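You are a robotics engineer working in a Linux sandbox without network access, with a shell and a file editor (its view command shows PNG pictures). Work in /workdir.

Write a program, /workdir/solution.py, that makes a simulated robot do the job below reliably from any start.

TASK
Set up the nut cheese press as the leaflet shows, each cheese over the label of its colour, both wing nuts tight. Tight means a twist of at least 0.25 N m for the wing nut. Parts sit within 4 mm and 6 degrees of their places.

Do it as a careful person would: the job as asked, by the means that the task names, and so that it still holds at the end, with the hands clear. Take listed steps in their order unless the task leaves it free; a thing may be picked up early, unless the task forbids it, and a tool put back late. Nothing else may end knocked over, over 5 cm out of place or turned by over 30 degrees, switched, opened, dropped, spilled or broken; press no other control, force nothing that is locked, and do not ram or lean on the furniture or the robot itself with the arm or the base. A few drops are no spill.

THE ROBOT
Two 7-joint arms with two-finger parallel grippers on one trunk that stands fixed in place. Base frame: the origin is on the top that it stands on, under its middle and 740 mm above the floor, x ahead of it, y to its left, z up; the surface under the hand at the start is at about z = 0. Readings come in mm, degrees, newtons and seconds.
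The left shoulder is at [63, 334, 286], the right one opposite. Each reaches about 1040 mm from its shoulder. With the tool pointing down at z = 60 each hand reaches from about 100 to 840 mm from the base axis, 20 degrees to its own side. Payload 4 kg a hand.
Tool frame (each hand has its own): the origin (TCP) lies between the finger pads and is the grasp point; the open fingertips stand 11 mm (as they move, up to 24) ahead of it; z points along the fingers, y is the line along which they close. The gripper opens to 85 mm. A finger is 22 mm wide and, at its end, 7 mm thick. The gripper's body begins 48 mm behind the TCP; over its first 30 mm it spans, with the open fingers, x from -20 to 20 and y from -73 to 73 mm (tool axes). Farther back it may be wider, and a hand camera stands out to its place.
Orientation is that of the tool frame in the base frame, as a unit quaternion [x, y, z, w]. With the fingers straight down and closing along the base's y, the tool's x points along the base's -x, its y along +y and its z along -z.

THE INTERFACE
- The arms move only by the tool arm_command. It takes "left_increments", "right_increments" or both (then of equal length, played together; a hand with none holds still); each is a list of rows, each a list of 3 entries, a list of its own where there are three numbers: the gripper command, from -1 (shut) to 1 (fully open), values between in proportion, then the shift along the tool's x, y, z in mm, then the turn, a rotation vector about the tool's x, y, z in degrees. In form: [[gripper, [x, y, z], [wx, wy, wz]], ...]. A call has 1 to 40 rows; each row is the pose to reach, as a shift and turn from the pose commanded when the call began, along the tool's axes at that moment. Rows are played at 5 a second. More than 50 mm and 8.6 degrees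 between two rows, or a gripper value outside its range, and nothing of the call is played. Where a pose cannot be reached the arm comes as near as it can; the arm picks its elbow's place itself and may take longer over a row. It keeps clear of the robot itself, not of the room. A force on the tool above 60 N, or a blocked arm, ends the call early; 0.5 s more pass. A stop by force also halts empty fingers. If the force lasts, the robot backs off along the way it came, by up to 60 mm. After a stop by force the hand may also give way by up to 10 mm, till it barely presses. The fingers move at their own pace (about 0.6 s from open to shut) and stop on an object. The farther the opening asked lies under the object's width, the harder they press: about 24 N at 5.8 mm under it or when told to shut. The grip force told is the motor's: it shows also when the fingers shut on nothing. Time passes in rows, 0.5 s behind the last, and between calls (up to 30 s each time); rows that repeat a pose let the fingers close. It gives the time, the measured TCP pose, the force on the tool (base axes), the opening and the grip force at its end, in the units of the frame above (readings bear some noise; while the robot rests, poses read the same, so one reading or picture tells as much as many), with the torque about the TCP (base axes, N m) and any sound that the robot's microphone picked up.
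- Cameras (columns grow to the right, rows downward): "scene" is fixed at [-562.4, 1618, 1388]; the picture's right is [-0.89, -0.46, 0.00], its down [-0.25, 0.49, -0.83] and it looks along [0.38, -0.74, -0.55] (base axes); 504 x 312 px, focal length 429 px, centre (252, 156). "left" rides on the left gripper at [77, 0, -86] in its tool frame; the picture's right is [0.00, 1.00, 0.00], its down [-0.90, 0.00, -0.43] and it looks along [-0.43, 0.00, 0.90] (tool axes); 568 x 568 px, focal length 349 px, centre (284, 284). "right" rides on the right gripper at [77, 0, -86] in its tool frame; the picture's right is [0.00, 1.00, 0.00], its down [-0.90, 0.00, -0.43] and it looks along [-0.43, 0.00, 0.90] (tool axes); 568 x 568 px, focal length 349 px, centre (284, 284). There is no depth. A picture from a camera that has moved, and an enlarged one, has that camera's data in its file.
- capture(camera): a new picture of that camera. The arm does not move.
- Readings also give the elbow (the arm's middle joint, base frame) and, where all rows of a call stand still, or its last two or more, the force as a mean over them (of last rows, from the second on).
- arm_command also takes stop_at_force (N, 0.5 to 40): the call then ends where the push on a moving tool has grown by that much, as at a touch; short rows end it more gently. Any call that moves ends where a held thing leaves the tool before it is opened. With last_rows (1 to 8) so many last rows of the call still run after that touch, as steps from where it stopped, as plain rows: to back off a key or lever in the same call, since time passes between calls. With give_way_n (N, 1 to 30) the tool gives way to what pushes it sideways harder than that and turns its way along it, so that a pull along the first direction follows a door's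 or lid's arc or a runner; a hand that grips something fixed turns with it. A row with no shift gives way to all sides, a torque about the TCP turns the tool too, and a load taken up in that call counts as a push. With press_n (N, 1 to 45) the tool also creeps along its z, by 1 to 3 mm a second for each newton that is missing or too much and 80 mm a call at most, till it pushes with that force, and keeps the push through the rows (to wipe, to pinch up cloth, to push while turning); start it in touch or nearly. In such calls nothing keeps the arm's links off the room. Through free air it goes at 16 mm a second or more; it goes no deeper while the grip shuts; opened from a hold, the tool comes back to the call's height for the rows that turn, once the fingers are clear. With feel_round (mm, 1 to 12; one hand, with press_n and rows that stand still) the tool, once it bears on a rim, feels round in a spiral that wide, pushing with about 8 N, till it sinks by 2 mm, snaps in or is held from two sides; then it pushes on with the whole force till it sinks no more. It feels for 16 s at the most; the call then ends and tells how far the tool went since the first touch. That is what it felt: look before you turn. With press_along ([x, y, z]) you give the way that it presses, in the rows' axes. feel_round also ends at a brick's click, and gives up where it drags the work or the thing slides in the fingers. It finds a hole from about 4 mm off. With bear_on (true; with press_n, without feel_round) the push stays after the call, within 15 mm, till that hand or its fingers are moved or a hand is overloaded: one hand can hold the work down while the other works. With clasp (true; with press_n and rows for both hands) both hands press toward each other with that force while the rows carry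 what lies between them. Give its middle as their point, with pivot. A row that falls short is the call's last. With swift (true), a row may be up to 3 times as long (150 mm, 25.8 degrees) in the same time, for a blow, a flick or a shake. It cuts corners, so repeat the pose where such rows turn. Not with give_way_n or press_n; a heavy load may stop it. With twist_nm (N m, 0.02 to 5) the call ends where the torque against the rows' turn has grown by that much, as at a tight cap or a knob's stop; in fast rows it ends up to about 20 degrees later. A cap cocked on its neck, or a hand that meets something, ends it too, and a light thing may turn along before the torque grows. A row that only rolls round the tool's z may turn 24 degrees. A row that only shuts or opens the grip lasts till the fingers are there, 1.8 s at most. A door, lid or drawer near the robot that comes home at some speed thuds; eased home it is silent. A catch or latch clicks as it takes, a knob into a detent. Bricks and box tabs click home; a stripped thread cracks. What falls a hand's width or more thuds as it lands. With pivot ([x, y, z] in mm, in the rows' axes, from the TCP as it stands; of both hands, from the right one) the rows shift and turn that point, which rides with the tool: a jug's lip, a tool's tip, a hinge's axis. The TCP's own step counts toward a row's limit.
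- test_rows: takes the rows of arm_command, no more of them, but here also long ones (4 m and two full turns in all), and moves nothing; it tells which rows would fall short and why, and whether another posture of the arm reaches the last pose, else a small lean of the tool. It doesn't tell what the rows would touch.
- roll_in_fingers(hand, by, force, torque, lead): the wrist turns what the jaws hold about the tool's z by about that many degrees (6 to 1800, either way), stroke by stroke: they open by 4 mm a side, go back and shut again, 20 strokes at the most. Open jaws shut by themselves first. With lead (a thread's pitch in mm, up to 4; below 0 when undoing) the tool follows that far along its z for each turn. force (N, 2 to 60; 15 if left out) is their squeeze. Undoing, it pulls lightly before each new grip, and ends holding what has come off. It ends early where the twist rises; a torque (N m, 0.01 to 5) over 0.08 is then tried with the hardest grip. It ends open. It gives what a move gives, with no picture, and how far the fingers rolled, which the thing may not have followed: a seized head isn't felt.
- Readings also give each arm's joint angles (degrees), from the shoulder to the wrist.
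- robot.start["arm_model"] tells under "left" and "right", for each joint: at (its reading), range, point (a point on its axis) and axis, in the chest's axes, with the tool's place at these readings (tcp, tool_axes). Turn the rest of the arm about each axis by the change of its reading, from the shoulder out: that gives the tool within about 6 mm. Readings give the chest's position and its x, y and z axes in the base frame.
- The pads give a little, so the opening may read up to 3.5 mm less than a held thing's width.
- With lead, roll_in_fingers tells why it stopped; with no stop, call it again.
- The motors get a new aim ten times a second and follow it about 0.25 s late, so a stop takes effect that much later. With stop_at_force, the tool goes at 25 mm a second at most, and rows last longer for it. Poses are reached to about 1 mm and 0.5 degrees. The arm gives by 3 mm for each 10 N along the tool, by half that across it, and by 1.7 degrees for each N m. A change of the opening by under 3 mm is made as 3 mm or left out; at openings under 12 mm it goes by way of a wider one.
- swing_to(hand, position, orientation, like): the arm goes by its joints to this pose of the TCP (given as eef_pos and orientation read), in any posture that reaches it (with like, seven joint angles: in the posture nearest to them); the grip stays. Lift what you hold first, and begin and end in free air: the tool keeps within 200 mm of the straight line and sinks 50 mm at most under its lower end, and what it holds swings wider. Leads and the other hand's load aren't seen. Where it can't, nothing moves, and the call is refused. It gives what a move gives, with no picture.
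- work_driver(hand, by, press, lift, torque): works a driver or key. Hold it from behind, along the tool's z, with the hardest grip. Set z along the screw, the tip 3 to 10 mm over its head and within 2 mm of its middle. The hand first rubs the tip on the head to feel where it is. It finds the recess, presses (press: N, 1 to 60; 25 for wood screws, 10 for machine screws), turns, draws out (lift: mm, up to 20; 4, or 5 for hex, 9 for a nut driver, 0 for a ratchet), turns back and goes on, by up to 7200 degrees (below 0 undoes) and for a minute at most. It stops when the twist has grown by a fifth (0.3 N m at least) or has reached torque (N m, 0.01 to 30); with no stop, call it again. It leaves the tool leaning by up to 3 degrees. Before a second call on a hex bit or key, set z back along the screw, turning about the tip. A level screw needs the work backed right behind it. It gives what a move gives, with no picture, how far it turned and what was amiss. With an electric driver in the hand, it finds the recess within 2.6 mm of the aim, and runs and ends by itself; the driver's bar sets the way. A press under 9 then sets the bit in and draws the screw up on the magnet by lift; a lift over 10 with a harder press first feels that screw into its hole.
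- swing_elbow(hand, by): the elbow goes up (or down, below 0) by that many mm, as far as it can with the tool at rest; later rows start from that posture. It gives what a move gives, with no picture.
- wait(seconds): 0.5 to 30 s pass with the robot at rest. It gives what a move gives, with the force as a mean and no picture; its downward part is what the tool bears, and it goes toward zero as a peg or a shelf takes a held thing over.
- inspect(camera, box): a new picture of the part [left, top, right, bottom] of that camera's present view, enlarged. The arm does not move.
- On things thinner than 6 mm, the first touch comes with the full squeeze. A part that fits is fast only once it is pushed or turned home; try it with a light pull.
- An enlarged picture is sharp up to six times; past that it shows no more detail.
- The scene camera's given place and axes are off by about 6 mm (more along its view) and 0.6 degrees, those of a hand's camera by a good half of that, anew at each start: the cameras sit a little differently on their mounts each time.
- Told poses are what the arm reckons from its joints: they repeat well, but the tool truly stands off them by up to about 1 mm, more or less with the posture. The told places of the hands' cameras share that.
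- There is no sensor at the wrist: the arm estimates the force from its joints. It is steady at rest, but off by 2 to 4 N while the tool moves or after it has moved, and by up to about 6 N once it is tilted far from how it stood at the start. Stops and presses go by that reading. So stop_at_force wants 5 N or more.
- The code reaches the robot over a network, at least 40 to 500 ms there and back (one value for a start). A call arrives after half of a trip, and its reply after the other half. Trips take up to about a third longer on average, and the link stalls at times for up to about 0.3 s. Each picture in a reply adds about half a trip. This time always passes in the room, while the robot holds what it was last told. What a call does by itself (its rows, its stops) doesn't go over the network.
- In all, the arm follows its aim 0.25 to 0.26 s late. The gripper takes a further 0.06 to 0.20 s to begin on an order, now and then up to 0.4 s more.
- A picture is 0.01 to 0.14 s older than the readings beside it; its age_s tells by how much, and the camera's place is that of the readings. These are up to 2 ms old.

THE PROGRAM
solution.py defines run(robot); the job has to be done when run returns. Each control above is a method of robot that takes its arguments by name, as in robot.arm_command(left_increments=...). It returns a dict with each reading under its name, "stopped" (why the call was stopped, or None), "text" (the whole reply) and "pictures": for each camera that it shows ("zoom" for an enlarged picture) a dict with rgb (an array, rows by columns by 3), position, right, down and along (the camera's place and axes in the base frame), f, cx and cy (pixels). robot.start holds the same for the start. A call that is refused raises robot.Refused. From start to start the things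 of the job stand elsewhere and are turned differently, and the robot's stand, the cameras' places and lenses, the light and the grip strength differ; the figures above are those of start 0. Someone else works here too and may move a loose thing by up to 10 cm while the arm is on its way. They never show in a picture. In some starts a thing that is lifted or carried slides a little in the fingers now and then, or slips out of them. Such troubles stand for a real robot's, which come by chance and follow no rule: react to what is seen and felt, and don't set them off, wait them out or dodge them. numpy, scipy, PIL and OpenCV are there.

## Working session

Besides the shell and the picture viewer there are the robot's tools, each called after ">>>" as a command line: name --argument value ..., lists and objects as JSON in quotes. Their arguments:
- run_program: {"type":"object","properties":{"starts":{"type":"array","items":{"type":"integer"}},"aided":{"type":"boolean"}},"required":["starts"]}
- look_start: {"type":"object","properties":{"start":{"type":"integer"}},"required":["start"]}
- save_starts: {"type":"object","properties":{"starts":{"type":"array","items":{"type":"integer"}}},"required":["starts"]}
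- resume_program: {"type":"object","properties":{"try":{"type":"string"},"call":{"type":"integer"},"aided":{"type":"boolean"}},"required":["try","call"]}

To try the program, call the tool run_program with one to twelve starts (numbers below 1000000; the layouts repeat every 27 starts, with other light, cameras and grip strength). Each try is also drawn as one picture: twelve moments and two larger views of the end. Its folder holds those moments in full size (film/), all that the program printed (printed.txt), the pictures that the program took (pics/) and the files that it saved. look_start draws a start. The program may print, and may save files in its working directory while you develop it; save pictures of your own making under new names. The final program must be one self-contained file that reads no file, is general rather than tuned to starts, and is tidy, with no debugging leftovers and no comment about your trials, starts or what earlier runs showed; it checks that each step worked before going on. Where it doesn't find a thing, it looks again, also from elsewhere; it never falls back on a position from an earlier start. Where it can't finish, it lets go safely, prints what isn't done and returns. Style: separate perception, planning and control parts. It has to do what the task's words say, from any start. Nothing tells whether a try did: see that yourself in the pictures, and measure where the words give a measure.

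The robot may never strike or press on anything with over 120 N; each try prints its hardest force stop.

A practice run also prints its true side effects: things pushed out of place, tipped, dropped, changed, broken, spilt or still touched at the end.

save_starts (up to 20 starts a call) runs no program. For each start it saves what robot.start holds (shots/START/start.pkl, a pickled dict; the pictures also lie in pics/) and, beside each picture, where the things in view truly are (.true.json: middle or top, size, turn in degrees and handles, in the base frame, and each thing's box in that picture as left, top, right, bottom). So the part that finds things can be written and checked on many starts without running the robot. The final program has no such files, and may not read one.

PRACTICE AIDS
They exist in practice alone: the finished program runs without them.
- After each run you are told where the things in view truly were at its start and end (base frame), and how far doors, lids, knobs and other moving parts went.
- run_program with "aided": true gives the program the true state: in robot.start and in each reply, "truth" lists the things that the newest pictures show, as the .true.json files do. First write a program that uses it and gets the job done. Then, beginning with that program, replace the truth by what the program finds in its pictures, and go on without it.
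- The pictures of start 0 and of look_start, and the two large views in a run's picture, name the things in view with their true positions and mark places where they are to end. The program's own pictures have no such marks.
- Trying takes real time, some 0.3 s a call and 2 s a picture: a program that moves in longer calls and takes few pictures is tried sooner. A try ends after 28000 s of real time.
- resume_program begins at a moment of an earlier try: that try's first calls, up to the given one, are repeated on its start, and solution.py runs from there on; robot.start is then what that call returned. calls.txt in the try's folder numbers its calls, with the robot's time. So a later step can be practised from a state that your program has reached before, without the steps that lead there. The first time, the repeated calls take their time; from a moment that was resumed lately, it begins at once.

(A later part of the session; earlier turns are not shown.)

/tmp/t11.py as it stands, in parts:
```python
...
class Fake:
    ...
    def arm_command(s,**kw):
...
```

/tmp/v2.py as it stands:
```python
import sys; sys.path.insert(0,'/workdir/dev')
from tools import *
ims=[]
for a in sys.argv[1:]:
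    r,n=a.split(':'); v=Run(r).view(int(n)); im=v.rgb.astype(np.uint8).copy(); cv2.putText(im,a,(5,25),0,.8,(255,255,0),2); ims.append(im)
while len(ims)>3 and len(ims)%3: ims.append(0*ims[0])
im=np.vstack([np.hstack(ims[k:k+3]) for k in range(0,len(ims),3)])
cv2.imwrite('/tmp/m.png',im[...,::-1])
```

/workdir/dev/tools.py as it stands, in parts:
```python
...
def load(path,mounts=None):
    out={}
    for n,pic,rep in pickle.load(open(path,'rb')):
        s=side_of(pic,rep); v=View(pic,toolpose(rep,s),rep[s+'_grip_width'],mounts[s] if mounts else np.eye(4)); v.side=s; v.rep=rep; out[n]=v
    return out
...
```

View /tmp/m.png

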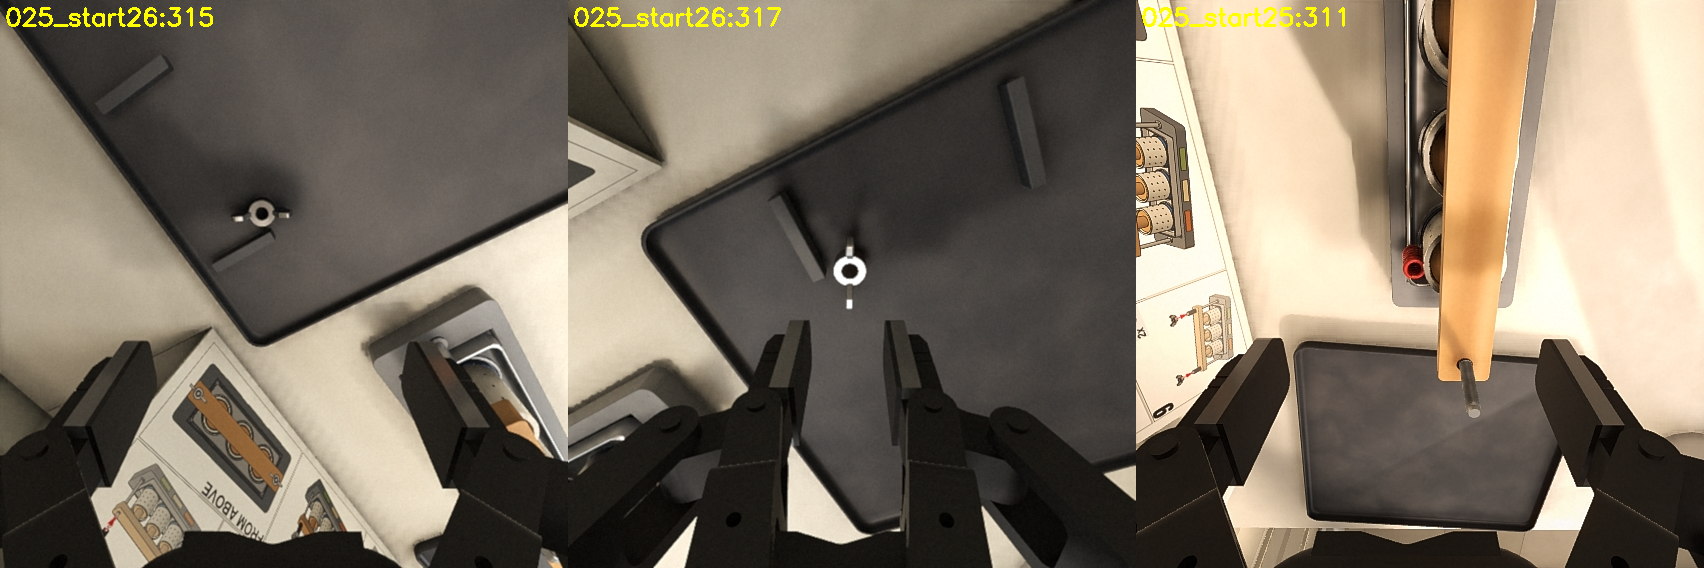

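```bash
cd /workdir; cat > /tmp/g1.py <<'E'
import glob,pickle,numpy as np,re,collections,os
rows=[]
for d in sorted(glob.glob('runs/0[12][0-9]_start*')):
    if not os.path.exists(d+'/calls.pkl'): continue
    try: st,calls=pickle.load(open(d+'/calls.pkl','rb'))
    except Exception as e: continue
    last=st
    for k,(n,kw,r) in enumerate(calls):
        if n=='arm_command' and 'refused' not in r:
            side='left' if 'left_increments' in kw else 'right'
            rw=kw[side+'_increments']
            ask=(rw[-1][0]+1)*42.5
            if len(rw)==1 and last[side+'_grip_width']-ask>4 and np.abs(rw[0][1]).max()<1e-6:
                rows.append((d[5:],k+1,side,round(ask,1),last[side+'_grip_width'],r[side+'_grip_width'],r[side+'_gripper_force'],r['time_s']-last['time_s']))
        if 'left_eef_pos' in r: last=r
pickle.dump(rows,open('/tmp/grips.pkl','wb'))
by=collections.defaultdict(list)
for r in rows: by[r[3]].append(r)
for a,v in sorted(by.items()):
    w=np.array([x[5] for x in v]);f=np.array([x[6] for x in v])
    print(a,len(v),'w',np.percentile(w,[0,5,50,95,100]).round(1),'f',np.percentile(f,[0,5,50,95,100]).round(1))
print([r for r in rows if r[5]<r[3]-0.3])
print(sorted([r for r in by[40.3]],key=lambda r:-r[6])[:12])
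E
python /tmp/g1.py
```

```text
0.0 1267 w [ 0.  17.1 17.2 18.  32.6] f [17.6 21.8 32.1 43.7 45.6]
12.5 130 w [15.1 15.6 16.3 16.8 16.9] f [ 6.9  8.3 13.2 22.  25.1]
13.0 1 w [18.3 18.3 18.3 18.3 18.3] f [18.1 18.1 18.1 18.1 18.1]
17.5 171 w [17.6 21.6 21.6 22.1 22.1] f [ 0.1  9.  13.9 21.8 24.5]
24.4 1 w [24.9 24.9 24.9 24.9 24.9] f [0.1 0.1 0.1 0.1 0.1]
26.0 1 w [30. 30. 30. 30. 30.] f [17. 17. 17. 17. 17.]
36.0 1 w [41.6 41.6 41.6 41.6 41.6] f [18.6 18.6 18.6 18.6 18.6]
40.0 191 w [39.5 41.4 44.5 44.9 45. ] f [ 0.   2.2 14.8 22.8 24.1]
40.3 168 w [38.4 41.4 43.2 43.7 43.7] f [ 0.   3.3  7.8 13.7 28. ]
48.0 179 w [51.2 51.6 53.2 54.  54.1] f [ 6.7 10.5 18.7 28.9 33.2]
69.0 41 w [69.1 69.5 76.  76.2 76.2] f [ 0.2  0.6 27.4 40.3 43.7]
71.0 25 w [75.9 75.9 76.  76.1 76.4] f [10.  10.4 19.3 32.1 32.8]
[('011_start20', 71, 'left', 40.0, 56.7, 39.5, 0.0, 1.0), ('025_start22', 115, 'right', 40.3, 58.5, 38.4, 23.6, 1.1999999999999886), ('025_start22', 147, 'right', 40.3, 58.5, 39.5, 28.0, 1.1999999999999886)]
[('025_start22', 147, 'right', 40.3, 58.5, 39.5, 28.0, 1.1999999999999886), ('025_start22', 115, 'right', 40.3, 58.5, 38.4, 23.6, 1.1999999999999886), ('024_start58', 140, 'right', 40.3, 58.3, 43.7, 17.6, 1.3000000000000114), ('010_start16', 136, 'right', 40.3, 58.0, 43.5, 14.8, 1.400000000000034), ('011_start15', 135, 'right', 40.3, 58.4, 43.6, 14.6, 1.3999999999999773), ('013_start35', 135, 'right', 40.3, 58.3, 43.1, 14.0, 1.5), ('024_start51', 125, 'right', 40.3, 58.4, 43.6, 14.0, 1.0), ('010_start16', 125, 'right', 40.3, 58.5, 43.2, 13.8, 1.2999999999999545), ('013_start35', 124, 'right', 40.3, 58.3, 43.1, 13.8, 1.5), ('011_start15', 124, 'right', 40.3, 58.4, 43.2, 13.4, 1.3999999999999773), ('013_start31', 141, 'right', 40.3, 58.4, 43.3, 12.8, 1.6000000000000227), ('010_start17',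 120, 'right', 40.3, 58.1, 43.3, 12.7, 1.5)]
```

```bash
cd /workdir; python - <<'E'
import pickle,collections,numpy as np
rows=pickle.load(open('/tmp/grips.pkl','rb'))
by=collections.defaultdict(lambda:collections.defaultdict(list))
for r in rows: by[r[0]][r[3]].append((r[1],r[5],r[6]))
for k,v in by.items():
    if 40.3 in v and k[:3] in('013','024','025','014','015','016','017'): print(k,'nut',np.median([x[2] for x in v[0.0]] or [0]).round(0),'plunger',[x[2] for x in v[17.5]],'cheese',v[40.3])
E
grep -H "DRILL cheese\|cheese slipped" runs/*/log.txt | cut -c1-150
```

```text
013_start27 nut 24.0 plunger [10.9, 13.5, 11.2] cheese [(103, 41.9, 3.9), (114, 43.2, 8.5), (125, 43.5, 10.2)]
013_start28 nut 37.0 plunger [17.6, 17.6, 17.8] cheese [(109, 41.6, 4.7), (120, 43.2, 10.4), (131, 43.2, 9.9)]
013_start29 nut 28.0 plunger [10.7, 10.7, 10.8] cheese [(108, 42.0, 3.8), (120, 43.7, 8.1), (131, 43.7, 8.4)]
013_start30 nut 24.0 plunger [13.5, 13.9, 13.5] cheese [(102, 42.0, 3.2), (114, 43.1, 8.8), (125, 43.1, 8.2)]
013_start31 nut 44.0 plunger [21.1, 24.5, 21.1] cheese [(119, 41.6, 4.7), (130, 43.3, 12.6), (141, 43.3, 12.8)]
013_start32 nut 32.0 plunger [15.1, 15.0, 15.2] cheese [(102, 41.5, 3.9), (114, 42.9, 8.7), (125, 42.9, 9.5)]
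013_start33 nut 38.0 plunger [15.2, 14.9, 14.9] cheese [(103, 41.7, 3.3), (114, 43.5, 10.3), (125, 43.5, 11.1)]
013_start34 nut 32.0 plunger [18.1, 17.9, 18.5] cheese [(126, 41.5, 4.0), (137, 43.2, 12.1), (148, 43.2, 11.3)]
013_start35 nut 38.0 plunger [18.7, 17.4, 21.0] cheese [(113, 41.5, 4.8), (124, 43.1, 13.8), (135, 43.1, 14.0)]
013_start36 nut 27.0 plunger [11.1, 10.1, 10.4, 10.3, 10.3, 10.2, 10.8] cheese [(103, 42.0, 4.0), (203, 42.8, 5.3), (216, 43.5, 7.0), (227, 43.5, 7.5)]
013_start37 nut 38.0 plunger [13.4, 11.1, 11.1] cheese [(103, 41.4, 4.2), (114, 43.3, 8.5), (125, 43.7, 8.0)]
013_start38 nut 28.0 plunger [10.9, 10.8, 10.9] cheese [(104, 42.0, 3.5), (115, 43.2, 6.3), (126, 43.2, 5.8)]
024_start51 nut 38.0 plunger [17.9, 17.6, 17.3] cheese [(103, 41.6, 4.1), (114, 43.2, 10.3), (125, 43.6, 14.0)]
024_start52 nut 40.0 plunger [12.5, 15.8, 15.6] cheese [(114, 41.6, 4.4), (125, 43.3, 9.0), (136, 43.3, 8.6)]
024_start53 nut 39.0 plunger [13.9, 15.0, 14.9, 14.3] cheese [(103, 41.5, 4.2), (115, 43.2, 9.0), (126, 43.2, 7.8)]
024_start54 nut 22.0 plunger [10.1, 10.2, 10.4] cheese [(102, 41.9, 2.8), (113, 43.1, 6.0), (124, 43.1, 6.1)]
024_start56 nut 27.0 plunger [15.9, 15.1, 15.2] cheese [(114, 42.1, 3.9), (125, 43.2, 9.4), (136, 43.6, 12.2)]
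024_start58 nut 42.0 plunger [23.0, 23.6, 23.6] cheese [(118, 41.5, 4.6), (129, 43.2, 12.0), (140, 43.7, 17.6)]
024_start59 nut 41.0 plunger [14.4, 13.0, 15.7] cheese [(102, 41.6, 4.0), (114, 42.8, 9.1), (125, 42.8, 8.5)]
024_start60 nut 29.0 plunger [11.2, 11.0, 11.3] cheese [(100, 42.0, 4.0), (112, 43.2, 8.3), (123, 43.2, 8.4)]
024_start61 nut 32.0 plunger [18.7, 18.4, 17.7] cheese [(103, 42.1, 4.6), (114, 43.2, 11.6), (125, 43.2, 11.4)]
024_start62 nut 26.0 plunger [12.0, 12.3, 12.1] cheese [(105, 42.0, 3.6), (116, 43.2, 9.6), (127, 43.2, 9.1)]
025_start11 nut 0.0 plunger [10.5, 10.3, 11.1, 10.9, 11.9] cheese [(104, 42.0, 3.7), (115, 41.7, 3.5), (126, 43.1, 6.9), (137, 43.7, 7.7), (148, 43.7, 8.2), (159, 42.8, 7.6)]
025_start14 nut 0.0 plunger [13.3, 11.2, 10.8, 13.2, 13.1, 13.2] cheese [(104, 42.1, 3.7), (115, 43.3, 7.5), (126, 43.7, 8.0), (137, 43.7, 7.8)]
025_start22 nut 0.0 plunger [] cheese [(104, 42.2, 3.9), (115, 38.4, 23.6), (125, 41.0, 11.2), (137, 40.3, 0.2), (147, 39.5, 28.0), (157, 40.7, 0.0), (167, 40.3, 1.6), (181, 43.3, 11.5)]
025_start25 nut 38.0 plunger [17.9, 18.1, 18.1] cheese [(104, 41.6, 3.9), (115, 43.2, 10.9), (126, 43.5, 11.0)]
025_start26 nut 22.0 plunger [9.0, 9.6, 10.3] cheese [(114, 42.0, 3.6), (126, 43.2, 7.0), (137, 43.2, 6.7)]
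025_start38 nut 28.0 plunger [11.1, 9.9, 10.9] cheese [(104, 42.0, 4.0), (115, 43.2, 6.0), (126, 43.2, 5.8)]
025_start55 nut 44.0 plunger [0.1, 16.5, 16.3, 16.6] cheese [(112, 41.6, 4.9), (123, 43.2, 9.6), (134, 43.5, 12.3)]
025_start57 nut 41.0 plunger [19.9, 19.6, 22.1] cheese [(114, 41.8, 3.7), (126, 42.8, 11.3), (137, 42.8, 11.3)]
025_start60 nut 29.0 plunger [11.5, 11.0, 11.0] cheese [(102, 42.0, 3.7), (115, 43.2, 8.1), (126, 43.2, 8.1)]
runs/014_start39/log.txt:#41 ===== DRILL cheese
runs/014_start43/log.txt:#58 ===== DRILL cheese
runs/014_start44/log.txt:#44 ===== DRILL cheese
runs/014_start46/log.txt:#64 ===== DRILL cheese
runs/025_start11/log.txt:#105 DRILL cheese 7 [282.12 -89.3  129.8 ]
runs/025_start11/log.txt:#127 DRILL cheese 6 [ 363.81 -298.89   73.02]
runs/025_start11/log.txt:#149 DRILL cheese 12 [308.29 -13.11 108.09]
runs/025_start14/log.txt:#127 DRILL cheese 2 [ 254.87 -280.1    42.26]
runs/025_start22/log.txt:#105 DRILL cheese 9 [303.39 -81.01 131.71]
runs/025_start22/log.txt:#170 MISHAP the cheese slipped out
runs/025_start22/log.txt:#182 DRILL cheese 16 [371.32 -17.12 108.29]
```

```bash
cd /workdir; sed -n 112,117p runs/025_start22/calls.txt | cut -c1-200; cp solution.py /tmp/solution_dev.py; cat > solution.py <<'E'
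import numpy as np
def run(robot):
    def close(ws):
        r=robot.arm_command(right_increments=[[w/42.5-1,[0,0,0],[0,0,0]] for w in ws])
        print(ws,r['time_s'],r['right_grip_width'],r['right_gripper_force'],r['right_force'],[ (t['name'],t['centre'],t.get('size')) for t in r.get('truth') or [] if 'cheese' in t['name'] and abs(t['centre'][0]-262)<10])
    close([49]); close([46]); close([43]); close([40.0]); close([40.0]*3); close([50])
E
python /tmp/v2.py 025_start22:112 025_start22:122 025_start22:102 2>&1 | tail -1
```

```text
112 235.6 s capture
113 236.7 s arm_command
114 238.4 s arm_command
115 239.6 s arm_command
116 241.5 s arm_command
117 243.5 s arm_command
KeyError: 'camera'
```

>>> resume_program --try "025_start22" --call 114 --aided true

```text
start 22: the program ran to its end; ended at 245 s after 6 calls; force stops 0; side effects: pr cheese2 broken; picture: runs/026_start22/film.png
truly, at the start (base frame, mm): press slab middle [370.0, -16.0, 78.0], turned -94.0 degrees; drip pan middle [451.0, 296.0, 13.0], turned -90.0 degrees; drain plate middle [361.0, 380.0, 11.0], turned -90.0 degrees; cheese mould middle [274.0, 380.0, 28.0], turned -90.0 degrees; paprika nut cheese middle [270.0, -320.0, 16.0], turned -90.0 degrees; press plunger middle [348.0, -235.0, 24.0], turned -90.0 degrees; drain plate middle [361.0, 295.0, 11.0], turned -90.0 degrees; cheese mould middle [274.0, 295.0, 28.0], turned -90.0 degrees; plain nut cheese middle [270.0, -405.0, 16.0], turned -90.0 degrees; press plunger middle [348.0, -320.0, 24.0], turned -90.0 degrees; drain plate middle [362.0, 210.0, 11.0], turned -90.0 degrees; cheese mould middle [275.0, 210.0, 28.0], turned -90.0 degrees; herb nut cheese middle [270.0, -235.0, 16.0], turned -90.0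 degrees; press plunger middle [348.0, -405.0, 24.0], turned -90.0 degrees; press bar middle [493.0, -363.0, 24.0], turned 95.0 degrees; press spring middle [466.0, 37.0, 15.0], turned 103.0 degrees
truly, at the end (base frame, mm): press slab middle [370.0, -16.0, 78.0], turned -94.0 degrees; drip pan middle [370.0, -16.0, 28.0], turned -94.0 degrees; paprika nut cheese middle [270.0, -320.0, 16.0], turned -90.0 degrees; press plunger middle [348.0, -235.0, 24.0], turned -90.0 degrees; plain nut cheese middle [270.0, -405.0, 16.0], turned -90.0 degrees; press plunger middle [348.0, -320.0, 24.0], turned -90.0 degrees; drain plate middle [367.0, -82.0, 30.0], turned 177.0 degrees; cheese mould middle [366.0, -82.0, 55.0], turned -4.0 degrees; herb nut cheese middle [262.0, -83.0, 12.0], turned -84.0 degrees; press plunger middle [348.0, -405.0, 24.0], turned -90.0 degrees; press bar middle [493.0, -363.0, 24.0], turned 95.0 degrees; press spring middle [466.0, 37.0, 15.0], turned 103.0 degrees; press spring middle [418.0, -270.0, 19.0], turned -90.0 degrees; wing nut middle [418.0, -338.0, 15.0], turned -90.0 degrees; mould tray middle [366.0, 295.0, 7.0], turned -90.0 degrees; cheese tray middle [370.0, -320.0, 8.0], turned -90.0 degrees
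[49] 239.6 49.0 0.0 [-0.4, -0.2, -1.0] [('paprika nut cheese', [270.0, -320.0, 16.0], [44.0, 44.0, 24.0]), ('plain nut cheese', [270.0, -405.0, 16.0], [44.0, 44.0, 24.0]), ('herb nut cheese', [262.0, -83.0, 12.0], [44.0, 44.0, 24.0])]
[46] 240.9 46.4 0.1 [-0.5, -0.1, -1.0] [('paprika nut cheese', [270.0, -320.0, 16.0], [44.0, 44.0, 24.0]), ('plain nut cheese', [270.0, -405.0, 16.0], [44.0, 44.0, 24.0]), ('herb nut cheese', [262.0, -83.0, 12.0], [44.0, 44.0, 24.0])]
[43] 242.2 43.7 0.6 [-0.3, -0.3, -0.6] [('paprika nut cheese', [270.0, -320.0, 16.0], [44.0, 44.0, 24.0]), ('plain nut cheese', [270.0, -405.0, 16.0], [44.0, 44.0, 24.0]), ('herb nut cheese', [262.0, -83.0, 12.0], [44.0, 44.0, 24.0])]
[40.0] 243.2 37.6 21.9 [-0.7, -1.0, 3.4] [('paprika nut cheese', [270.0, -320.0, 16.0], [44.0, 44.0, 24.0]), ('plain nut cheese', [270.0, -405.0, 16.0], [44.0, 44.0, 24.0]), ('herb nut cheese', [262.0, -83.0, 12.0], [44.0, 44.0, 24.0])]
[40.0, 40.0, 40.0] 243.8 42.2 0.1 [0.9, -0.3, -1.1] [('paprika nut cheese', [270.0, -320.0, 16.0], [44.0, 44.0, 24.0]), ('plain nut cheese', [270.0, -405.0, 16.0], [44.0, 44.0, 24.0]), ('herb nut cheese', [262.0, -83.0, 12.0], [44.0, 44.0, 24.0])]
[50] 244.8 50.2 0.0 [0.9, -0.2, -1.1] [('paprika nut cheese', [270.0, -320.0, 16.0], [44.0, 44.0, 24.0]), ('plain nut cheese', [270.0, -405.0, 16.0], [44.0, 44.0, 24.0]), ('herb nut cheese', [262.0, -83.0, 12.0], [44.0, 44.0, 24.0])]
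```

```bash
cd /workdir; cat > solution.py <<'E'
def run(robot):
    robot.wait(seconds=0.5)
E
```

```text
(no output)
```

>>> resume_program --try "025_start22" --call 114 --aided true

```text
start 22: the program ran to its end; ended at 240 s after 1 calls; force stops 0; side effects: none; picture: runs/027_start22/film.png
truly, at the start (base frame, mm): press slab middle [370.0, -16.0, 78.0], turned -94.0 degrees; drip pan middle [451.0, 296.0, 13.0], turned -90.0 degrees; drain plate middle [361.0, 380.0, 11.0], turned -90.0 degrees; cheese mould middle [274.0, 380.0, 28.0], turned -90.0 degrees; paprika nut cheese middle [270.0, -320.0, 16.0], turned -90.0 degrees; press plunger middle [348.0, -235.0, 24.0], turned -90.0 degrees; drain plate middle [361.0, 295.0, 11.0], turned -90.0 degrees; cheese mould middle [274.0, 295.0, 28.0], turned -90.0 degrees; plain nut cheese middle [270.0, -405.0, 16.0], turned -90.0 degrees; press plunger middle [348.0, -320.0, 24.0], turned -90.0 degrees; drain plate middle [362.0, 210.0, 11.0], turned -90.0 degrees; cheese mould middle [275.0, 210.0, 28.0], turned -90.0 degrees; herb nut cheese middle [270.0, -235.0, 16.0], turned -90.0 degrees; press plunger middle [348.0, -405.0, 24.0], turned -90.0 degrees; press bar middle [493.0, -363.0, 24.0], turned 95.0 degrees; press spring middle [466.0, 37.0, 15.0], turned 103.0 degrees
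truly, at the end (base frame, mm): press slab middle [370.0, -16.0, 78.0], turned -94.0 degrees; drip pan middle [370.0, -16.0, 28.0], turned -94.0 degrees; paprika nut cheese middle [270.0, -320.0, 16.0], turned -90.0 degrees; plain nut cheese middle [270.0, -405.0, 16.0], turned -90.0 degrees; press plunger middle [348.0, -320.0, 24.0], turned -90.0 degrees; drain plate middle [367.0, -82.0, 30.0], turned 177.0 degrees; cheese mould middle [366.0, -82.0, 55.0], turned -4.0 degrees; herb nut cheese middle [262.0, -83.0, 12.0], turned -84.0 degrees; press plunger middle [348.0, -405.0, 24.0], turned -90.0 degrees; press bar middle [493.0, -363.0, 24.0], turned 95.0 degrees; mould tray middle [366.0, 295.0, 7.0], turned -90.0 degrees; cheese tray middle [370.0, -320.0, 8.0], turned -90.0 degrees; kitchen roll middle [660.0, 370.0, 115.0], turned -120.0 degrees; leaflet middle [633.0, -20.0, 133.0], turned -90.0 degrees
```

```bash
cd /workdir; cat > solution.py <<'E'
def run(robot):
    def close(w,n=1,dz=0,roll=0,dy=0):
        r=robot.arm_command(right_increments=[[w/42.5-1,[0,dy,dz],[0,0,roll]] for _ in range(n)])
        print(w,n,dz,roll,'->',r['time_s'],r['right_grip_width'],r['right_gripper_force'],r['right_force'],[l for l in r['text'].split('\n') if l and not l.startswith(('time', 'left', 'right', 'chest', 'truth'))])
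    for w in (42.5,41.5):
        close(w); close(w,3); close(58)
    close(58,1,0,15); close(41.5); close(41.5,3); close(58)
    close(58,1,-4,0); close(41.5); close(41.5,3); close(58)
    close(40.3); close(40.3,3); close(58)
    close(38.5); close(38.5,3); close(58)
E
```

```text
(no output)
```

>>> resume_program --try "025_start22" --call 114 --aided true

```text
start 22: the program ran to its end; ended at 260 s after 20 calls; force stops 0; side effects: pr cheese2 broken; picture: runs/028_start22/film.png
truly, at the start (base frame, mm): press slab middle [370.0, -16.0, 78.0], turned -94.0 degrees; drip pan middle [451.0, 296.0, 13.0], turned -90.0 degrees; drain plate middle [361.0, 380.0, 11.0], turned -90.0 degrees; cheese mould middle [274.0, 380.0, 28.0], turned -90.0 degrees; paprika nut cheese middle [270.0, -320.0, 16.0], turned -90.0 degrees; press plunger middle [348.0, -235.0, 24.0], turned -90.0 degrees; drain plate middle [361.0, 295.0, 11.0], turned -90.0 degrees; cheese mould middle [274.0, 295.0, 28.0], turned -90.0 degrees; plain nut cheese middle [270.0, -405.0, 16.0], turned -90.0 degrees; press plunger middle [348.0, -320.0, 24.0], turned -90.0 degrees; drain plate middle [362.0, 210.0, 11.0], turned -90.0 degrees; cheese mould middle [275.0, 210.0, 28.0], turned -90.0 degrees; herb nut cheese middle [270.0, -235.0, 16.0], turned -90.0 degrees; press plunger middle [348.0, -405.0, 24.0], turned -90.0 degrees; press bar middle [493.0, -363.0, 24.0], turned 95.0 degrees; press spring middle [466.0, 37.0, 15.0], turned 103.0 degrees
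truly, at the end (base frame, mm): press slab middle [370.0, -16.0, 78.0], turned -94.0 degrees; drip pan middle [370.0, -16.0, 28.0], turned -94.0 degrees; paprika nut cheese middle [270.0, -320.0, 16.0], turned -90.0 degrees; drain plate middle [370.0, -16.0, 30.0], turned -78.0 degrees; plain nut cheese middle [270.0, -405.0, 16.0], turned -90.0 degrees; press plunger middle [348.0, -320.0, 24.0], turned -90.0 degrees; drain plate middle [367.0, -82.0, 30.0], turned 177.0 degrees; cheese mould middle [366.0, -82.0, 55.0], turned -4.0 degrees; herb nut cheese middle [262.0, -83.0, 12.0], turned -84.0 degrees; press plunger middle [348.0, -405.0, 24.0], turned -90.0 degrees; press bar middle [493.0, -363.0, 24.0], turned 95.0 degrees; mould tray middle [366.0, 295.0, 7.0], turned -90.0 degrees; cheese tray middle [370.0, -320.0, 8.0], turned -90.0 degrees; kitchen roll middle [660.0, 370.0, 115.0], turned -120.0 degrees; leaflet middle [633.0, -20.0, 133.0], turned -90.0 degrees
42.5 1 0 0 -> 239.6 42.9 1.4 [-0.5, -0.1, -0.6] []
42.5 3 0 0 -> 240.8 42.9 1.8 [-0.5, 0.0, -0.6] []
58 1 0 0 -> 241.8 57.8 0.0 [-0.3, 0.0, -1.0] []
41.5 1 0 0 -> 243.2 42.2 4.2 [-0.8, -0.4, -0.7] []
41.5 3 0 0 -> 244.4 42.2 4.1 [-0.6, -0.3, -0.6] []
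58 1 0 0 -> 245.4 58.5 0.0 [-1.2, -1.1, -0.8] []
58 1 0 15 -> 246.2 58.5 0.1 [-0.2, -1.6, -1.2] []
41.5 1 0 0 -> 247.2 42.9 2.3 [0.0, -1.6, -0.7] []
41.5 3 0 0 -> 248.3 42.9 3.2 [0.0, -1.5, -0.2] []
58 1 0 0 -> 249.3 58.5 0.2 [-0.1, -1.6, -1.1] []
58 1 -4 0 -> 250.1 58.5 0.0 [-0.7, -0.2, -2.4] []
41.5 1 0 0 -> 251.3 42.6 3.0 [-0.8, -0.4, -2.0] []
41.5 3 0 0 -> 252.5 42.9 3.2 [-0.9, -0.4, -1.8] []
58 1 0 0 -> 253.7 58.5 0.0 [-0.6, -0.3, -2.3] []
40.3 1 0 0 -> 254.9 39.9 29.0 [-1.1, -0.7, 1.7] []
40.3 3 0 0 -> 255.8 42.6 0.1 [-0.9, -1.6, -1.1] ['stopped in row 3 (right hand): the held thing left the tool; the commanded pose is now the measured one']
58 1 0 0 -> 256.8 58.5 0.0 [-1.0, -1.4, -1.1] []
38.5 1 0 0 -> 257.8 39.1 2.4 [-1.0, -1.6, -0.7] []
38.5 3 0 0 -> 258.9 39.1 2.2 [-0.9, -1.6, -0.6] []
58 1 0 0 -> 260.1 58.1 0.0 [-1.1, -1.6, -1.2] []
```

```bash
cd /workdir; for s in 024_start51 024_start54 024_start58 025_start11 025_start22; do echo $s; grep "labels" runs/$s/log.txt | cut -c1-200; grep -A5 "grasp cheese" runs/$s/log.txt | grep "follow\|w 4[0-4]\.\|w 3[89]" | cut -c1-170; done; python - <<'E'
import pickle
for s in ('024_start51','024_start54','024_start58'):
    st,calls=pickle.load(open(f'/workdir/runs/{s}/calls.pkl','rb'))
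    for n,kw,r in calls[::-1]:
        t=[(x['name'],x['centre']) for x in r.get('truth') or [] if 'nut cheese' in x['name'] and x['centre'][2]>40]
        if len(t)==3: print(s,t); break
E
```

```text
024_start51
#18 labels [[-0.13  0.45] [ 0.03  0.16] [ 0.47  0.44]] ([0.34 0.6 ] [-0.06  0.12] [-0.13  0.44])
#100 follow cheese 0.79 [ 269.81 -235.24    4.  ] [-0.09 -0.17  0.  ] | err [-0.2 -0.2  0. ] tilt 0 0.00
#111 follow cheese 0.85 [ 269.92 -405.14    4.  ] [-0.16 -0.28  0.  ] | err [-0.1 -0.1  0. ] tilt 0 0.00
#114    r t=216.8 n=1 [ 274.3 -402.9   35.6  210.3   -5.9   10.4] e [-0.4   0.11  0.1 ] [0.1 0.1 0.1] w 43.20 10.30 F [-1.3 -0.5 -2.6] Tz -0.01 sw 0 q7 24 
#122 follow cheese 0.81 [ 270.17 -319.96    4.  ] [0.15 0.04 0.  ] | err [0.2 0.  0. ] tilt 0 0.00
#125    r t=235.3 n=1 [ 273.3 -316.8   36.2  225.4   -8.3    8.5] e [-0.49  0.08  0.4 ] [0.3 0.1 0.2] w 43.60 14.00 F [ 0.5  0.5 -1.4] Tz 0.05 sw -0 q7 17 
024_start54
#18 labels [[-0.14  0.46] [ 0.03  0.17] [ 0.48  0.48]] ([0.42 0.65] [-0.01  0.14] [-0.14  0.48])
#99 follow cheese 0.80 [ 270.13 -234.2     4.  ] [0.49 0.24 0.  ] | err [0.1 0.8 0. ] tilt 0 0.00
#110 follow cheese 0.86 [ 270.   -404.25    4.  ] [-0.49  0.33  0.  ] | err [0.  0.8 0. ] tilt 0 0.00
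#113    r t=250.0 n=1 [ 274.9 -402.    35.5  210.1   -5.9   10.4] e [ 0.13 -0.36 -0.3 ] [0.1 0.  0. ] w 43.10 6.00 F [ 0.   0.  -0.3] Tz 0.05 sw 1 q7 24 
#121 follow cheese 0.86 [ 270.14 -319.1     4.  ] [0.07 0.44 0.  ] | err [0.1 0.9 0. ] tilt 0 0.00
#124    r t=273.2 n=1 [ 274.3 -316.8   36.7  210.2   -5.9   10.3] e [-0.03 -0.99  0.1 ] [ 0.2 -0.1  0.3] w 43.10 6.10 F [-0.1 -0.1  0.8] Tz 0.09 sw -0 q7 13 
024_start58
#18 labels [[-0.14  0.37] [ 0.04  0.14] [ 0.47  0.37]] ([0.48 0.65] [0.03 0.15] [-0.13  0.49])
#115 follow cheese 0.77 [ 269.38 -235.43    4.  ] [0.35 0.24 0.  ] | err [-0.6  0.6  0. ] tilt 0 0.00
#126 follow cheese 0.88 [ 267.16 -405.21    4.  ] [0.58 0.45 0.  ] | err [-0.8  0.8  0. ] tilt 0 0.00
#129    r t=275.2 n=1 [ 272.  -403.5   35.6  210.1   -5.7   10.3] e [ 0.13  0.25 -0.9 ] [ 0.3 -0.  -0. ] w 43.20 12.00 F [-1.2  0.7 -0.9] Tz 0.02 sw -2 q7 16 
#137 follow cheese 0.83 [ 268.32 -320.42    4.  ] [0.51 0.22 0.  ] | err [-0.7  0.6  0. ] tilt 0 0.00
#140    r t=296.1 n=1 [ 272.1 -316.5   36.4  225.    -8.5    8.6] e [ 0.1   0.33 -0.3 ] [-0.1  0.2 -0.1] w 43.70 17.60 F [-1.2  0.7  0.7] Tz -0.05 sw -3 q7 9 
025_start11
#18 labels [[-0.11  0.38] [ 0.05  0.15] [ 0.45  0.34]] ([0.44 0.67] [-0.14  0.47] [0.01 0.13])
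#101 follow cheese 0.72 [ 270.17 -234.76    4.  ] [ 0.01 -0.15  0.  ] | err [0.2 0.2 0. ] tilt 0 0.00
#112 follow cheese 0.61 [146.88 -35.76   0.  ] [0.05 0.11 0.  ] | err [0.9 0.2 0. ] tilt 180 4.48
#115    r t=246.3 n=1 [147.2 -35.9  30.7 109.2  -0.    0.2] e [-0.11 -0.8  -0.02] [-0.   0.2 -0.1] w 41.70 3.50 F [-1.2  1.7  0.6] Tz 0.14 sw -3 q7 -151 
#123 follow cheese 0.87 [ 270.16 -404.55    4.  ] [0.19 0.   0.  ] | err [0.2 0.5 0. ] tilt 0 0.00
#126    r t=264.9 n=1 [ 271.8 -409.4   35.6  104.7   11.3    2.9] e [ 0.07 -0.27 -0.  ] [-0.3 -0.2 -0.1] w 43.10 6.90 F [-1.4  1.4  0.5] Tz -0.06 sw 1 q7 -14 
#134 follow cheese 0.80 [ 312.43 -356.07    4.  ] [ 0.42 -0.07  0.  ] | err [ 0.4 -0.1  0. ] tilt 0 -0.04
#137    r t=293.8 n=1 [ 314.5 -355.9   39.7  180.3    0.1    6. ] e [-0.33 -0.06  0.1 ] [ 0.1 -0.   0.2] w 43.70 7.70 F [-1.7  1.9  1.3] Tz 0.07 sw -0 q7 7 
#145 follow cheese 0.87 [ 270.52 -319.43    4.  ] [0.43 0.19 0.  ] | err [0.5 0.6 0. ] tilt 0 0.00
#148    r t=312.7 n=1 [ 274.5 -322.9   36.7  134.7    8.3    8.3] e [ 0.04 -0.18  0.4 ] [-0.2 -0.1 -0.1] w 43.70 8.20 F [-2.2  1.5  1.6] Tz 0.03 sw 3 q7 -6 
#156 follow cheese 0.75 [205.07 -52.71   0.  ] [ 0.22 -0.45  0.  ] | err [1.1 0.3 0. ] tilt 180 0.05
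#159    r t=338.4 n=1 [204.9 -52.5  30.3 240.4  -0.2   0. ] e [ 0.21 -0.32 -0.02] [-0.2  0.   0.2] w 42.80 7.60 F [-1.1  1.3  2.3] Tz -0.10 sw -3 q7 -9 
025_start22
#18 labels [[-0.11  0.43] [ 0.06  0.19] [ 0.49  0.43]] ([0.42 0.64] [0.   0.12] [-0.13  0.47])
#101 follow cheese 0.78 [ 270.36 -236.15    4.  ] [-0.43 -0.87  0.  ] | err [ 0.4 -1.2  0. ] tilt 0 0.00
#112 follow cheese 0.79 [262.33 -83.74   0.  ] [-0.09 -0.22  0.  ] | err [ 0.3 -0.7  0. ] tilt 0 -0.88
#115    r t=239.6 n=1 [262.8 -83.7  31.7 133.8  -0.3  -0. ] e [-0.5  -0.2   0.88] [-0.3 -0.  -0.1] w 38.40 23.60 F [-0.7 -0.4  3.2] Tz 0.07 sw -5 q7 -110 
#122 follow cheese 0.59 [261.57 -84.19   0.  ] [-0.1   0.02  0.  ] | err [-0.4 -1.2  0. ] tilt 0 9.46
#125    r t=283.1 n=1 [261.5 -84.   30.3 234.9  -0.    0.3] e [-0.42 -0.1  -0.32] [-0.   0.3  0.3] w 41.00 11.20 F [ 0.2 -1.2  0.3] Tz 0.11 sw -13 q7 -29 
#134 follow cheese 0.51 [259.95 -82.32   0.  ] [-0.33  0.14  0.  ] | err [-1.  -1.3  0. ] tilt 0 17.93
#137    r t=333.7 n=1 [259.1 -82.7  30.1 302.6   0.1   0.1] e [-0.49 -0.11  0.28] [ 0.1  0.1 -0.1] w 40.30 0.20 F [-0.6 -2.  -1. ] Tz 0.07 sw -9 q7 47 
#144 follow cheese 0.52 [259.57 -83.26  -1.41] [0.5 0.3 0. ] | err [-0.  -0.4 -1.4] tilt 0 -11.50
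#147    r t=377.4 n=1 [258.3 -82.8  29.2 198.5   0.9  -2.6] e [-0.2   0.12  0.81] [0.1 0.1 0. ] w 39.50 28.00 F [-2.3 -1.8  1.6] Tz 0.00 sw -1 q7 -40 
#154 follow cheese 0.46 [257.51 -85.7    0.  ] [-0.65 -0.47  0.  ] | err [-1.5 -2.7  0. ] tilt 0 -21.55
#157    r t=421.6 n=1 [257.3 -85.2  30.7 113.5   0.2   0. ] e [-0.28 -0.38 -0.02] [0.2 0.  0.1] w 40.70 0.00 F [ 0.5 -1.2 -1.8] Tz 0.07 sw 2 q7 -105 
#164 follow cheese 0.52 [256.28 -84.66  -4.35] [0.21 0.18 0.  ] | err [-1.1 -1.4 -4.4] tilt 0 -4.20
#167    r t=464.5 n=1 [254.6 -83.4  25.6 235.8  -1.3  -1.7] e [-0.67  0.18 -0.09] [0.1 0.3 0. ] w 40.30 1.60 F [-0.3  0.1  1.1] Tz 0.01 sw -3 q7 -11 
#178 follow cheese 0.83 [ 270.26 -406.44    4.  ] [ 1.4  -1.04  0.  ] | err [ 0.3 -1.4  0. ] tilt 0 0.00
#181    r t=491.7 n=1 [ 274.6 -404.3   36.3  210.1   -6.2   10.3] e [-0.15 -0.04  0.1 ] [-0.2 -0.   0. ] w 43.30 11.50 F [1.7 0.6 1.4] Tz 0.08 sw 2 q7 28 
#190 follow cheese 0.42 [ 364.41 -124.32  100.89] [-3.98 -1.62  0.  ] | err [ -0.6 -26.4  51.9] tilt 0 -4.53
#192 follow cheese 0.30 [ 367.02 -129.67  100.89] [ 2.6  -5.35  0.  ] | err [  1.  -31.7  51.9] tilt 0 0.25
024_start51 [('paprika nut cheese', [346.0, 47.0, 49.0]), ('plain nut cheese', [347.0, -21.0, 49.0]), ('herb nut cheese', [347.0, -85.0, 49.0])]
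024_start54 [('paprika nut cheese', [389.0, 42.0, 49.0]), ('plain nut cheese', [382.0, -23.0, 49.0]), ('herb nut cheese', [373.0, -87.0, 49.0])]
024_start58 [('paprika nut cheese', [340.0, 46.0, 49.0]), ('plain nut cheese', [343.0, -19.0, 49.0]), ('herb nut cheese', [343.0, -84.0, 49.0])]
```

```bash
cd /workdir; grep "^#10[0-5] " runs/025_start22/log.txt | cut -c1-170; cat > solution.py <<'E'
def run(robot):
    def close(w,n=1,dz=0,roll=0,dy=0):
        r=robot.arm_command(right_increments=[[w/42.5-1,[0,dy,dz],[0,0,roll]] for _ in range(n)])
        if w<50: print(w,n,'->',r['time_s'],r['right_grip_width'],r['right_gripper_force'],[l for l in r['text'].split('\n') if l and not l.startswith(('time', 'left', 'right', 'chest', 'truth'))])
        return r['right_gripper_force']
    for w in (42.5,42,41.5,41,40.6,40.3,40.3,40,39.7,39.4,39,38.5):
        f=close(w); close(w,2); close(58)
        if f>15: break
E
```

```text
#100    r t=209.8 n=10 [ 272.  -233.9   95.   210.    -3.     5.5] e [-0.83  0.2  -0.07] [-0.   0.3 -0. ] w 58.10 0.00 F [-1.  -0.6 -0.1] Tz 0.01 sw -11 q7 -14 
#101 follow cheese 0.78 [ 270.36 -236.15    4.  ] [-0.43 -0.87  0.  ] | err [ 0.4 -1.2  0. ] tilt 0 0.00
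#102    r t=211.1 n=1 [ 272.6 -236.    61.6  210.    -3.     5.5] e [-0.63 -0.82  0.47] [-0.   0.3 -0.1] w 58.10 0.10 F [ 0.4 -3.6 -1. ] Tz 0.02 sw -11 q7 -19 
#103    r t=212.8 n=6 [ 272.5 -234.8   34.6  209.9   -3.     5.4] e [-0.52 -0.65  0.  ] [ 0.   0.2 -0.1] w 58.10 0.10 F [-1.1 -2.  -1. ] Tz 0.02 sw -9 q7 -23 stop_at_forc
#104    r t=214.0 n=1 [ 272.4 -234.8   35.   209.9   -3.     5.4] e [-0.62 -0.65  0.4 ] [ 0.   0.2 -0.1] w 42.20 3.90 F [-2.  -2.3  0.5] Tz 0.00 sw -10 q7 -23 
#105    r t=218.0 n=11 [305.3 -79.4 150.7 221.4  -4.    4.8] e [-0.49  0.13  0.58] [-0.1  0.2  0.2] w 49.80 0.10 F [-1.5 -0.6 -0.5] Tz 0.11 sw -15 q7 -19 
#105 DRILL cheese 9 [303.39 -81.01 131.71]
#105 MISHAP DRILL drop of the cheese
```

>>> resume_program --try "025_start22" --call 103 --aided true

```text
start 22: the program ran to its end; ended at 252 s after 36 calls; force stops 0; side effects: pr cheese2 broken; picture: runs/029_start22/film.png
truly, at the start (base frame, mm): press slab middle [370.0, -16.0, 78.0], turned -94.0 degrees; drip pan middle [451.0, 296.0, 13.0], turned -90.0 degrees; drain plate middle [361.0, 380.0, 11.0], turned -90.0 degrees; cheese mould middle [274.0, 380.0, 28.0], turned -90.0 degrees; paprika nut cheese middle [270.0, -320.0, 16.0], turned -90.0 degrees; press plunger middle [348.0, -235.0, 24.0], turned -90.0 degrees; drain plate middle [361.0, 295.0, 11.0], turned -90.0 degrees; cheese mould middle [274.0, 295.0, 28.0], turned -90.0 degrees; plain nut cheese middle [270.0, -405.0, 16.0], turned -90.0 degrees; press plunger middle [348.0, -320.0, 24.0], turned -90.0 degrees; drain plate middle [362.0, 210.0, 11.0], turned -90.0 degrees; cheese mould middle [275.0, 210.0, 28.0], turned -90.0 degrees; herb nut cheese middle [270.0, -235.0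, 16.0], turned -90.0 degrees; press plunger middle [348.0, -405.0, 24.0], turned -90.0 degrees; press bar middle [493.0, -363.0, 24.0], turned 95.0 degrees; press spring middle [466.0, 37.0, 15.0], turned 103.0 degrees
truly, at the end (base frame, mm): press slab middle [370.0, -16.0, 78.0], turned -94.0 degrees; drip pan middle [370.0, -16.0, 28.0], turned -94.0 degrees; paprika nut cheese middle [270.0, -320.0, 16.0], turned -90.0 degrees; press plunger middle [348.0, -235.0, 24.0], turned -90.0 degrees; plain nut cheese middle [270.0, -405.0, 16.0], turned -90.0 degrees; press plunger middle [348.0, -320.0, 24.0], turned -90.0 degrees; cheese mould middle [366.0, -82.0, 55.0], turned -4.0 degrees; herb nut cheese middle [270.0, -236.0, 16.0], turned -90.0 degrees; press bar middle [493.0, -363.0, 24.0], turned 95.0 degrees; press spring middle [466.0, 37.0, 15.0], turned 103.0 degrees; press spring middle [418.0, -270.0, 19.0], turned -90.0 degrees; wing nut middle [418.0, -338.0, 15.0], turned -90.0 degrees; cheese tray middle [370.0, -320.0, 8.0], turned -90.0 degrees; mould tray middle [366.0, 295.0, 7.0], turned -90.0 degrees; kitchen roll middle [660.0, 370.0, 115.0], turned -120.0 degrees; leaflet middle [633.0, -20.0, 133.0], turned -90.0 degrees
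42.5 1 -> 214.0 42.9 1.5 []
42.5 2 -> 215.0 42.9 1.9 []
42 1 -> 217.0 42.6 2.3 []
42 2 -> 218.0 42.6 1.9 []
41.5 1 -> 220.1 42.6 1.9 []
41.5 2 -> 221.1 42.6 2.5 []
41 1 -> 223.5 41.4 4.1 []
41 2 -> 224.5 41.4 4.7 []
40.6 1 -> 226.5 42.2 4.4 []
40.6 2 -> 227.4 42.2 3.9 []
40.3 1 -> 230.0 41.4 5.2 []
40.3 2 -> 231.0 41.4 5.4 []
40.3 1 -> 233.4 41.4 4.0 []
40.3 2 -> 234.4 41.4 3.7 []
40 1 -> 237.5 40.3 0.1 ['stopped in row 1 (right hand): the held thing left the tool; the commanded pose is now the measured one']
40 2 -> 238.5 40.7 0.7 []
39.7 1 -> 240.4 40.3 1.1 []
39.7 2 -> 241.4 40.3 1.6 []
39.4 1 -> 243.6 39.9 1.7 []
39.4 2 -> 244.6 39.9 2.1 []
39 1 -> 246.6 39.5 2.3 []
39 2 -> 247.6 39.9 2.7 []
38.5 1 -> 249.8 39.1 5.2 []
38.5 2 -> 250.7 39.1 5.0 []
```

```bash
cd /workdir; grep "^#10[0-3] \|^#11[5-9] " runs/024_start54/log.txt runs/024_start58/log.txt | grep "stop_at\|follow" | cut -c1-150; cat > solution.py <<'E'
import numpy as np
from scipy.spatial.transform import Rotation as R
def run(robot):
    Q=R.from_quat(robot.start['right_orientation']).as_matrix(); t=[robot.start['time_s']]
    def close(w,n=1):
        r=robot.arm_command(right_increments=[[w/42.5-1,[0,0,0],[0,0,0]] for _ in range(n)])
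        if w<50: print('%.1f: %.1fs %.1f %.1fN'%(w,r['time_s']-t[0],r['right_grip_width'],r['right_gripper_force']),'STOP' if r['stopped'] else '',end=' | ')
        t[0]=r['time_s']
        return r['right_gripper_force']
    def go(*vs):
        r=robot.arm_command(right_increments=[[58/42.5-1,(Q.T@np.array(v)).tolist(),[0,0,0]] for v in vs]); t[0]=r['time_s']
    for w in (41.7,)*5+(41.3,)*6:
        f=close(w); close(58)
    print()
    go((0,0,25),(0,0,45),(0,-42,45),(0,-84,45),(0,-84,45),(0,-84,25),(0,-84,10),(0,-84,0))
    for w in (41.7,)*5+(41.3,)*6:
        f=close(w); close(58)
    print()
E
```

```text
runs/024_start54/log.txt:#101    r t=226.4 n=6 [ 272.1 -233.    35.6  209.9   -2.9    5.4] e [-0.31 -0.79  0.2 ] [ 0.1  0.2 -0.1] w 58.00 0.10 F [-0.5
runs/024_start54/log.txt:#115 follow slab 0.79 [382.26 -21.74   0.  ] [0.14 0.86 0.  ] | err [ 0.3  1.3 -0.2] tilt 0 82.85
runs/024_start54/log.txt:#115 follow mould 0.72 [383.7  -21.76  31.3 ] [ 1.44 -0.02  0.  ] | err [0.7 1.2 0. ] tilt 0 82.85
runs/024_start54/log.txt:#117    r t=261.3 n=3 [388.3 -20.1 105.3 203.2  -4.4  11.4] e [-0.47 -0.68 -0.05] [0.2 0.3 0.2] w 43.10 5.80 F [ 0.4 -1.5  0.
runs/024_start58/log.txt:#103 follow mould 0.87 [269.48 375.59   4.  ] [-0.3  -0.33  0.  ] | err [-0.5 -0.4 -0.2] tilt 0 0.00
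runs/024_start58/log.txt:#115 follow cheese 0.77 [ 269.38 -235.43    4.  ] [0.35 0.24 0.  ] | err [-0.6  0.6  0. ] tilt 0 0.00
runs/024_start58/log.txt:#117    r t=253.5 n=6 [ 271.9 -234.3   35.3  210.3   -2.7    5. ] e [-0.03  0.41 -0.5 ] [ 0.4 -0.2  0.1] w 58.10 0.10 F [-0.1
```

>>> resume_program --try "025_start22" --call 103 --aided true

```text
start 22: the program ran to its end; ended at 264 s after 45 calls; force stops 0; side effects: none; picture: runs/030_start22/film.png
truly, at the start (base frame, mm): press slab middle [370.0, -16.0, 78.0], turned -94.0 degrees; drip pan middle [451.0, 296.0, 13.0], turned -90.0 degrees; drain plate middle [361.0, 380.0, 11.0], turned -90.0 degrees; cheese mould middle [274.0, 380.0, 28.0], turned -90.0 degrees; paprika nut cheese middle [270.0, -320.0, 16.0], turned -90.0 degrees; press plunger middle [348.0, -235.0, 24.0], turned -90.0 degrees; drain plate middle [361.0, 295.0, 11.0], turned -90.0 degrees; cheese mould middle [274.0, 295.0, 28.0], turned -90.0 degrees; plain nut cheese middle [270.0, -405.0, 16.0], turned -90.0 degrees; press plunger middle [348.0, -320.0, 24.0], turned -90.0 degrees; drain plate middle [362.0, 210.0, 11.0], turned -90.0 degrees; cheese mould middle [275.0, 210.0, 28.0], turned -90.0 degrees; herb nut cheese middle [270.0, -235.0, 16.0], turned -90.0 degrees; press plunger middle [348.0, -405.0, 24.0], turned -90.0 degrees; press bar middle [493.0, -363.0, 24.0], turned 95.0 degrees; press spring middle [466.0, 37.0, 15.0], turned 103.0 degrees
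truly, at the end (base frame, mm): press slab middle [370.0, -16.0, 78.0], turned -94.0 degrees; drip pan middle [370.0, -16.0, 28.0], turned -94.0 degrees; paprika nut cheese middle [270.0, -320.0, 16.0], turned -90.0 degrees; press plunger middle [348.0, -235.0, 24.0], turned -90.0 degrees; plain nut cheese middle [270.0, -405.0, 16.0], turned -90.0 degrees; press plunger middle [348.0, -320.0, 24.0], turned -90.0 degrees; cheese mould middle [366.0, -82.0, 55.0], turned -4.0 degrees; herb nut cheese middle [270.0, -236.0, 16.0], turned -91.0 degrees; press plunger middle [348.0, -405.0, 24.0], turned -90.0 degrees; press bar middle [493.0, -363.0, 24.0], turned 95.0 degrees; press spring middle [418.0, -270.0, 19.0], turned -90.0 degrees; wing nut middle [418.0, -338.0, 15.0], turned -90.0 degrees; cheese tray middle [370.0, -320.0, 8.0], turned -90.0 degrees; mould tray middle [366.0, 295.0, 7.0], turned -90.0 degrees; kitchen roll middle [660.0, 370.0, 115.0], turned -120.0 degrees; napkin middle [386.0, -644.0, 19.0], its own corners [[339.0, -664.0, 1.0], [288.0, -597.0, 1.0], [383.0, -563.0, 1.0], [473.0, -733.0, 1.0]], 26% lying open
41.7: 1.8s 41.4 0.0N STOP | 41.7: 1.2s 42.2 0.0N  | 41.7: 1.2s 42.2 0.0N  | 41.7: 1.0s 42.2 0.1N  | 41.7: 1.2s 42.2 0.1N  | 41.3: 1.3s 42.2 0.1N  | 41.3: 1.0s 42.2 0.0N  | 41.3: 1.0s 42.2 0.1N  | 41.3: 1.0s 42.2 0.2N  | 41.3: 1.0s 42.2 0.1N  | 41.3: 1.0s 42.2 0.0N  | 
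41.7: 1.0s 43.3 12.3N  | 41.7: 1.0s 43.7 4.8N  | 41.7: 1.7s 43.3 6.5N  | 41.7: 1.0s 43.3 12.3N  | 41.7: 1.2s 43.7 5.0N  | 41.3: 1.0s 43.3 6.0N  | 41.3: 1.2s 43.3 8.7N  | 41.3: 1.2s 43.3 9.0N  | 41.3: 1.2s 43.3 8.5N  | 41.3: 1.4s 43.3 8.5N  | 41.3: 1.4s 43.3 7.9N  |
```

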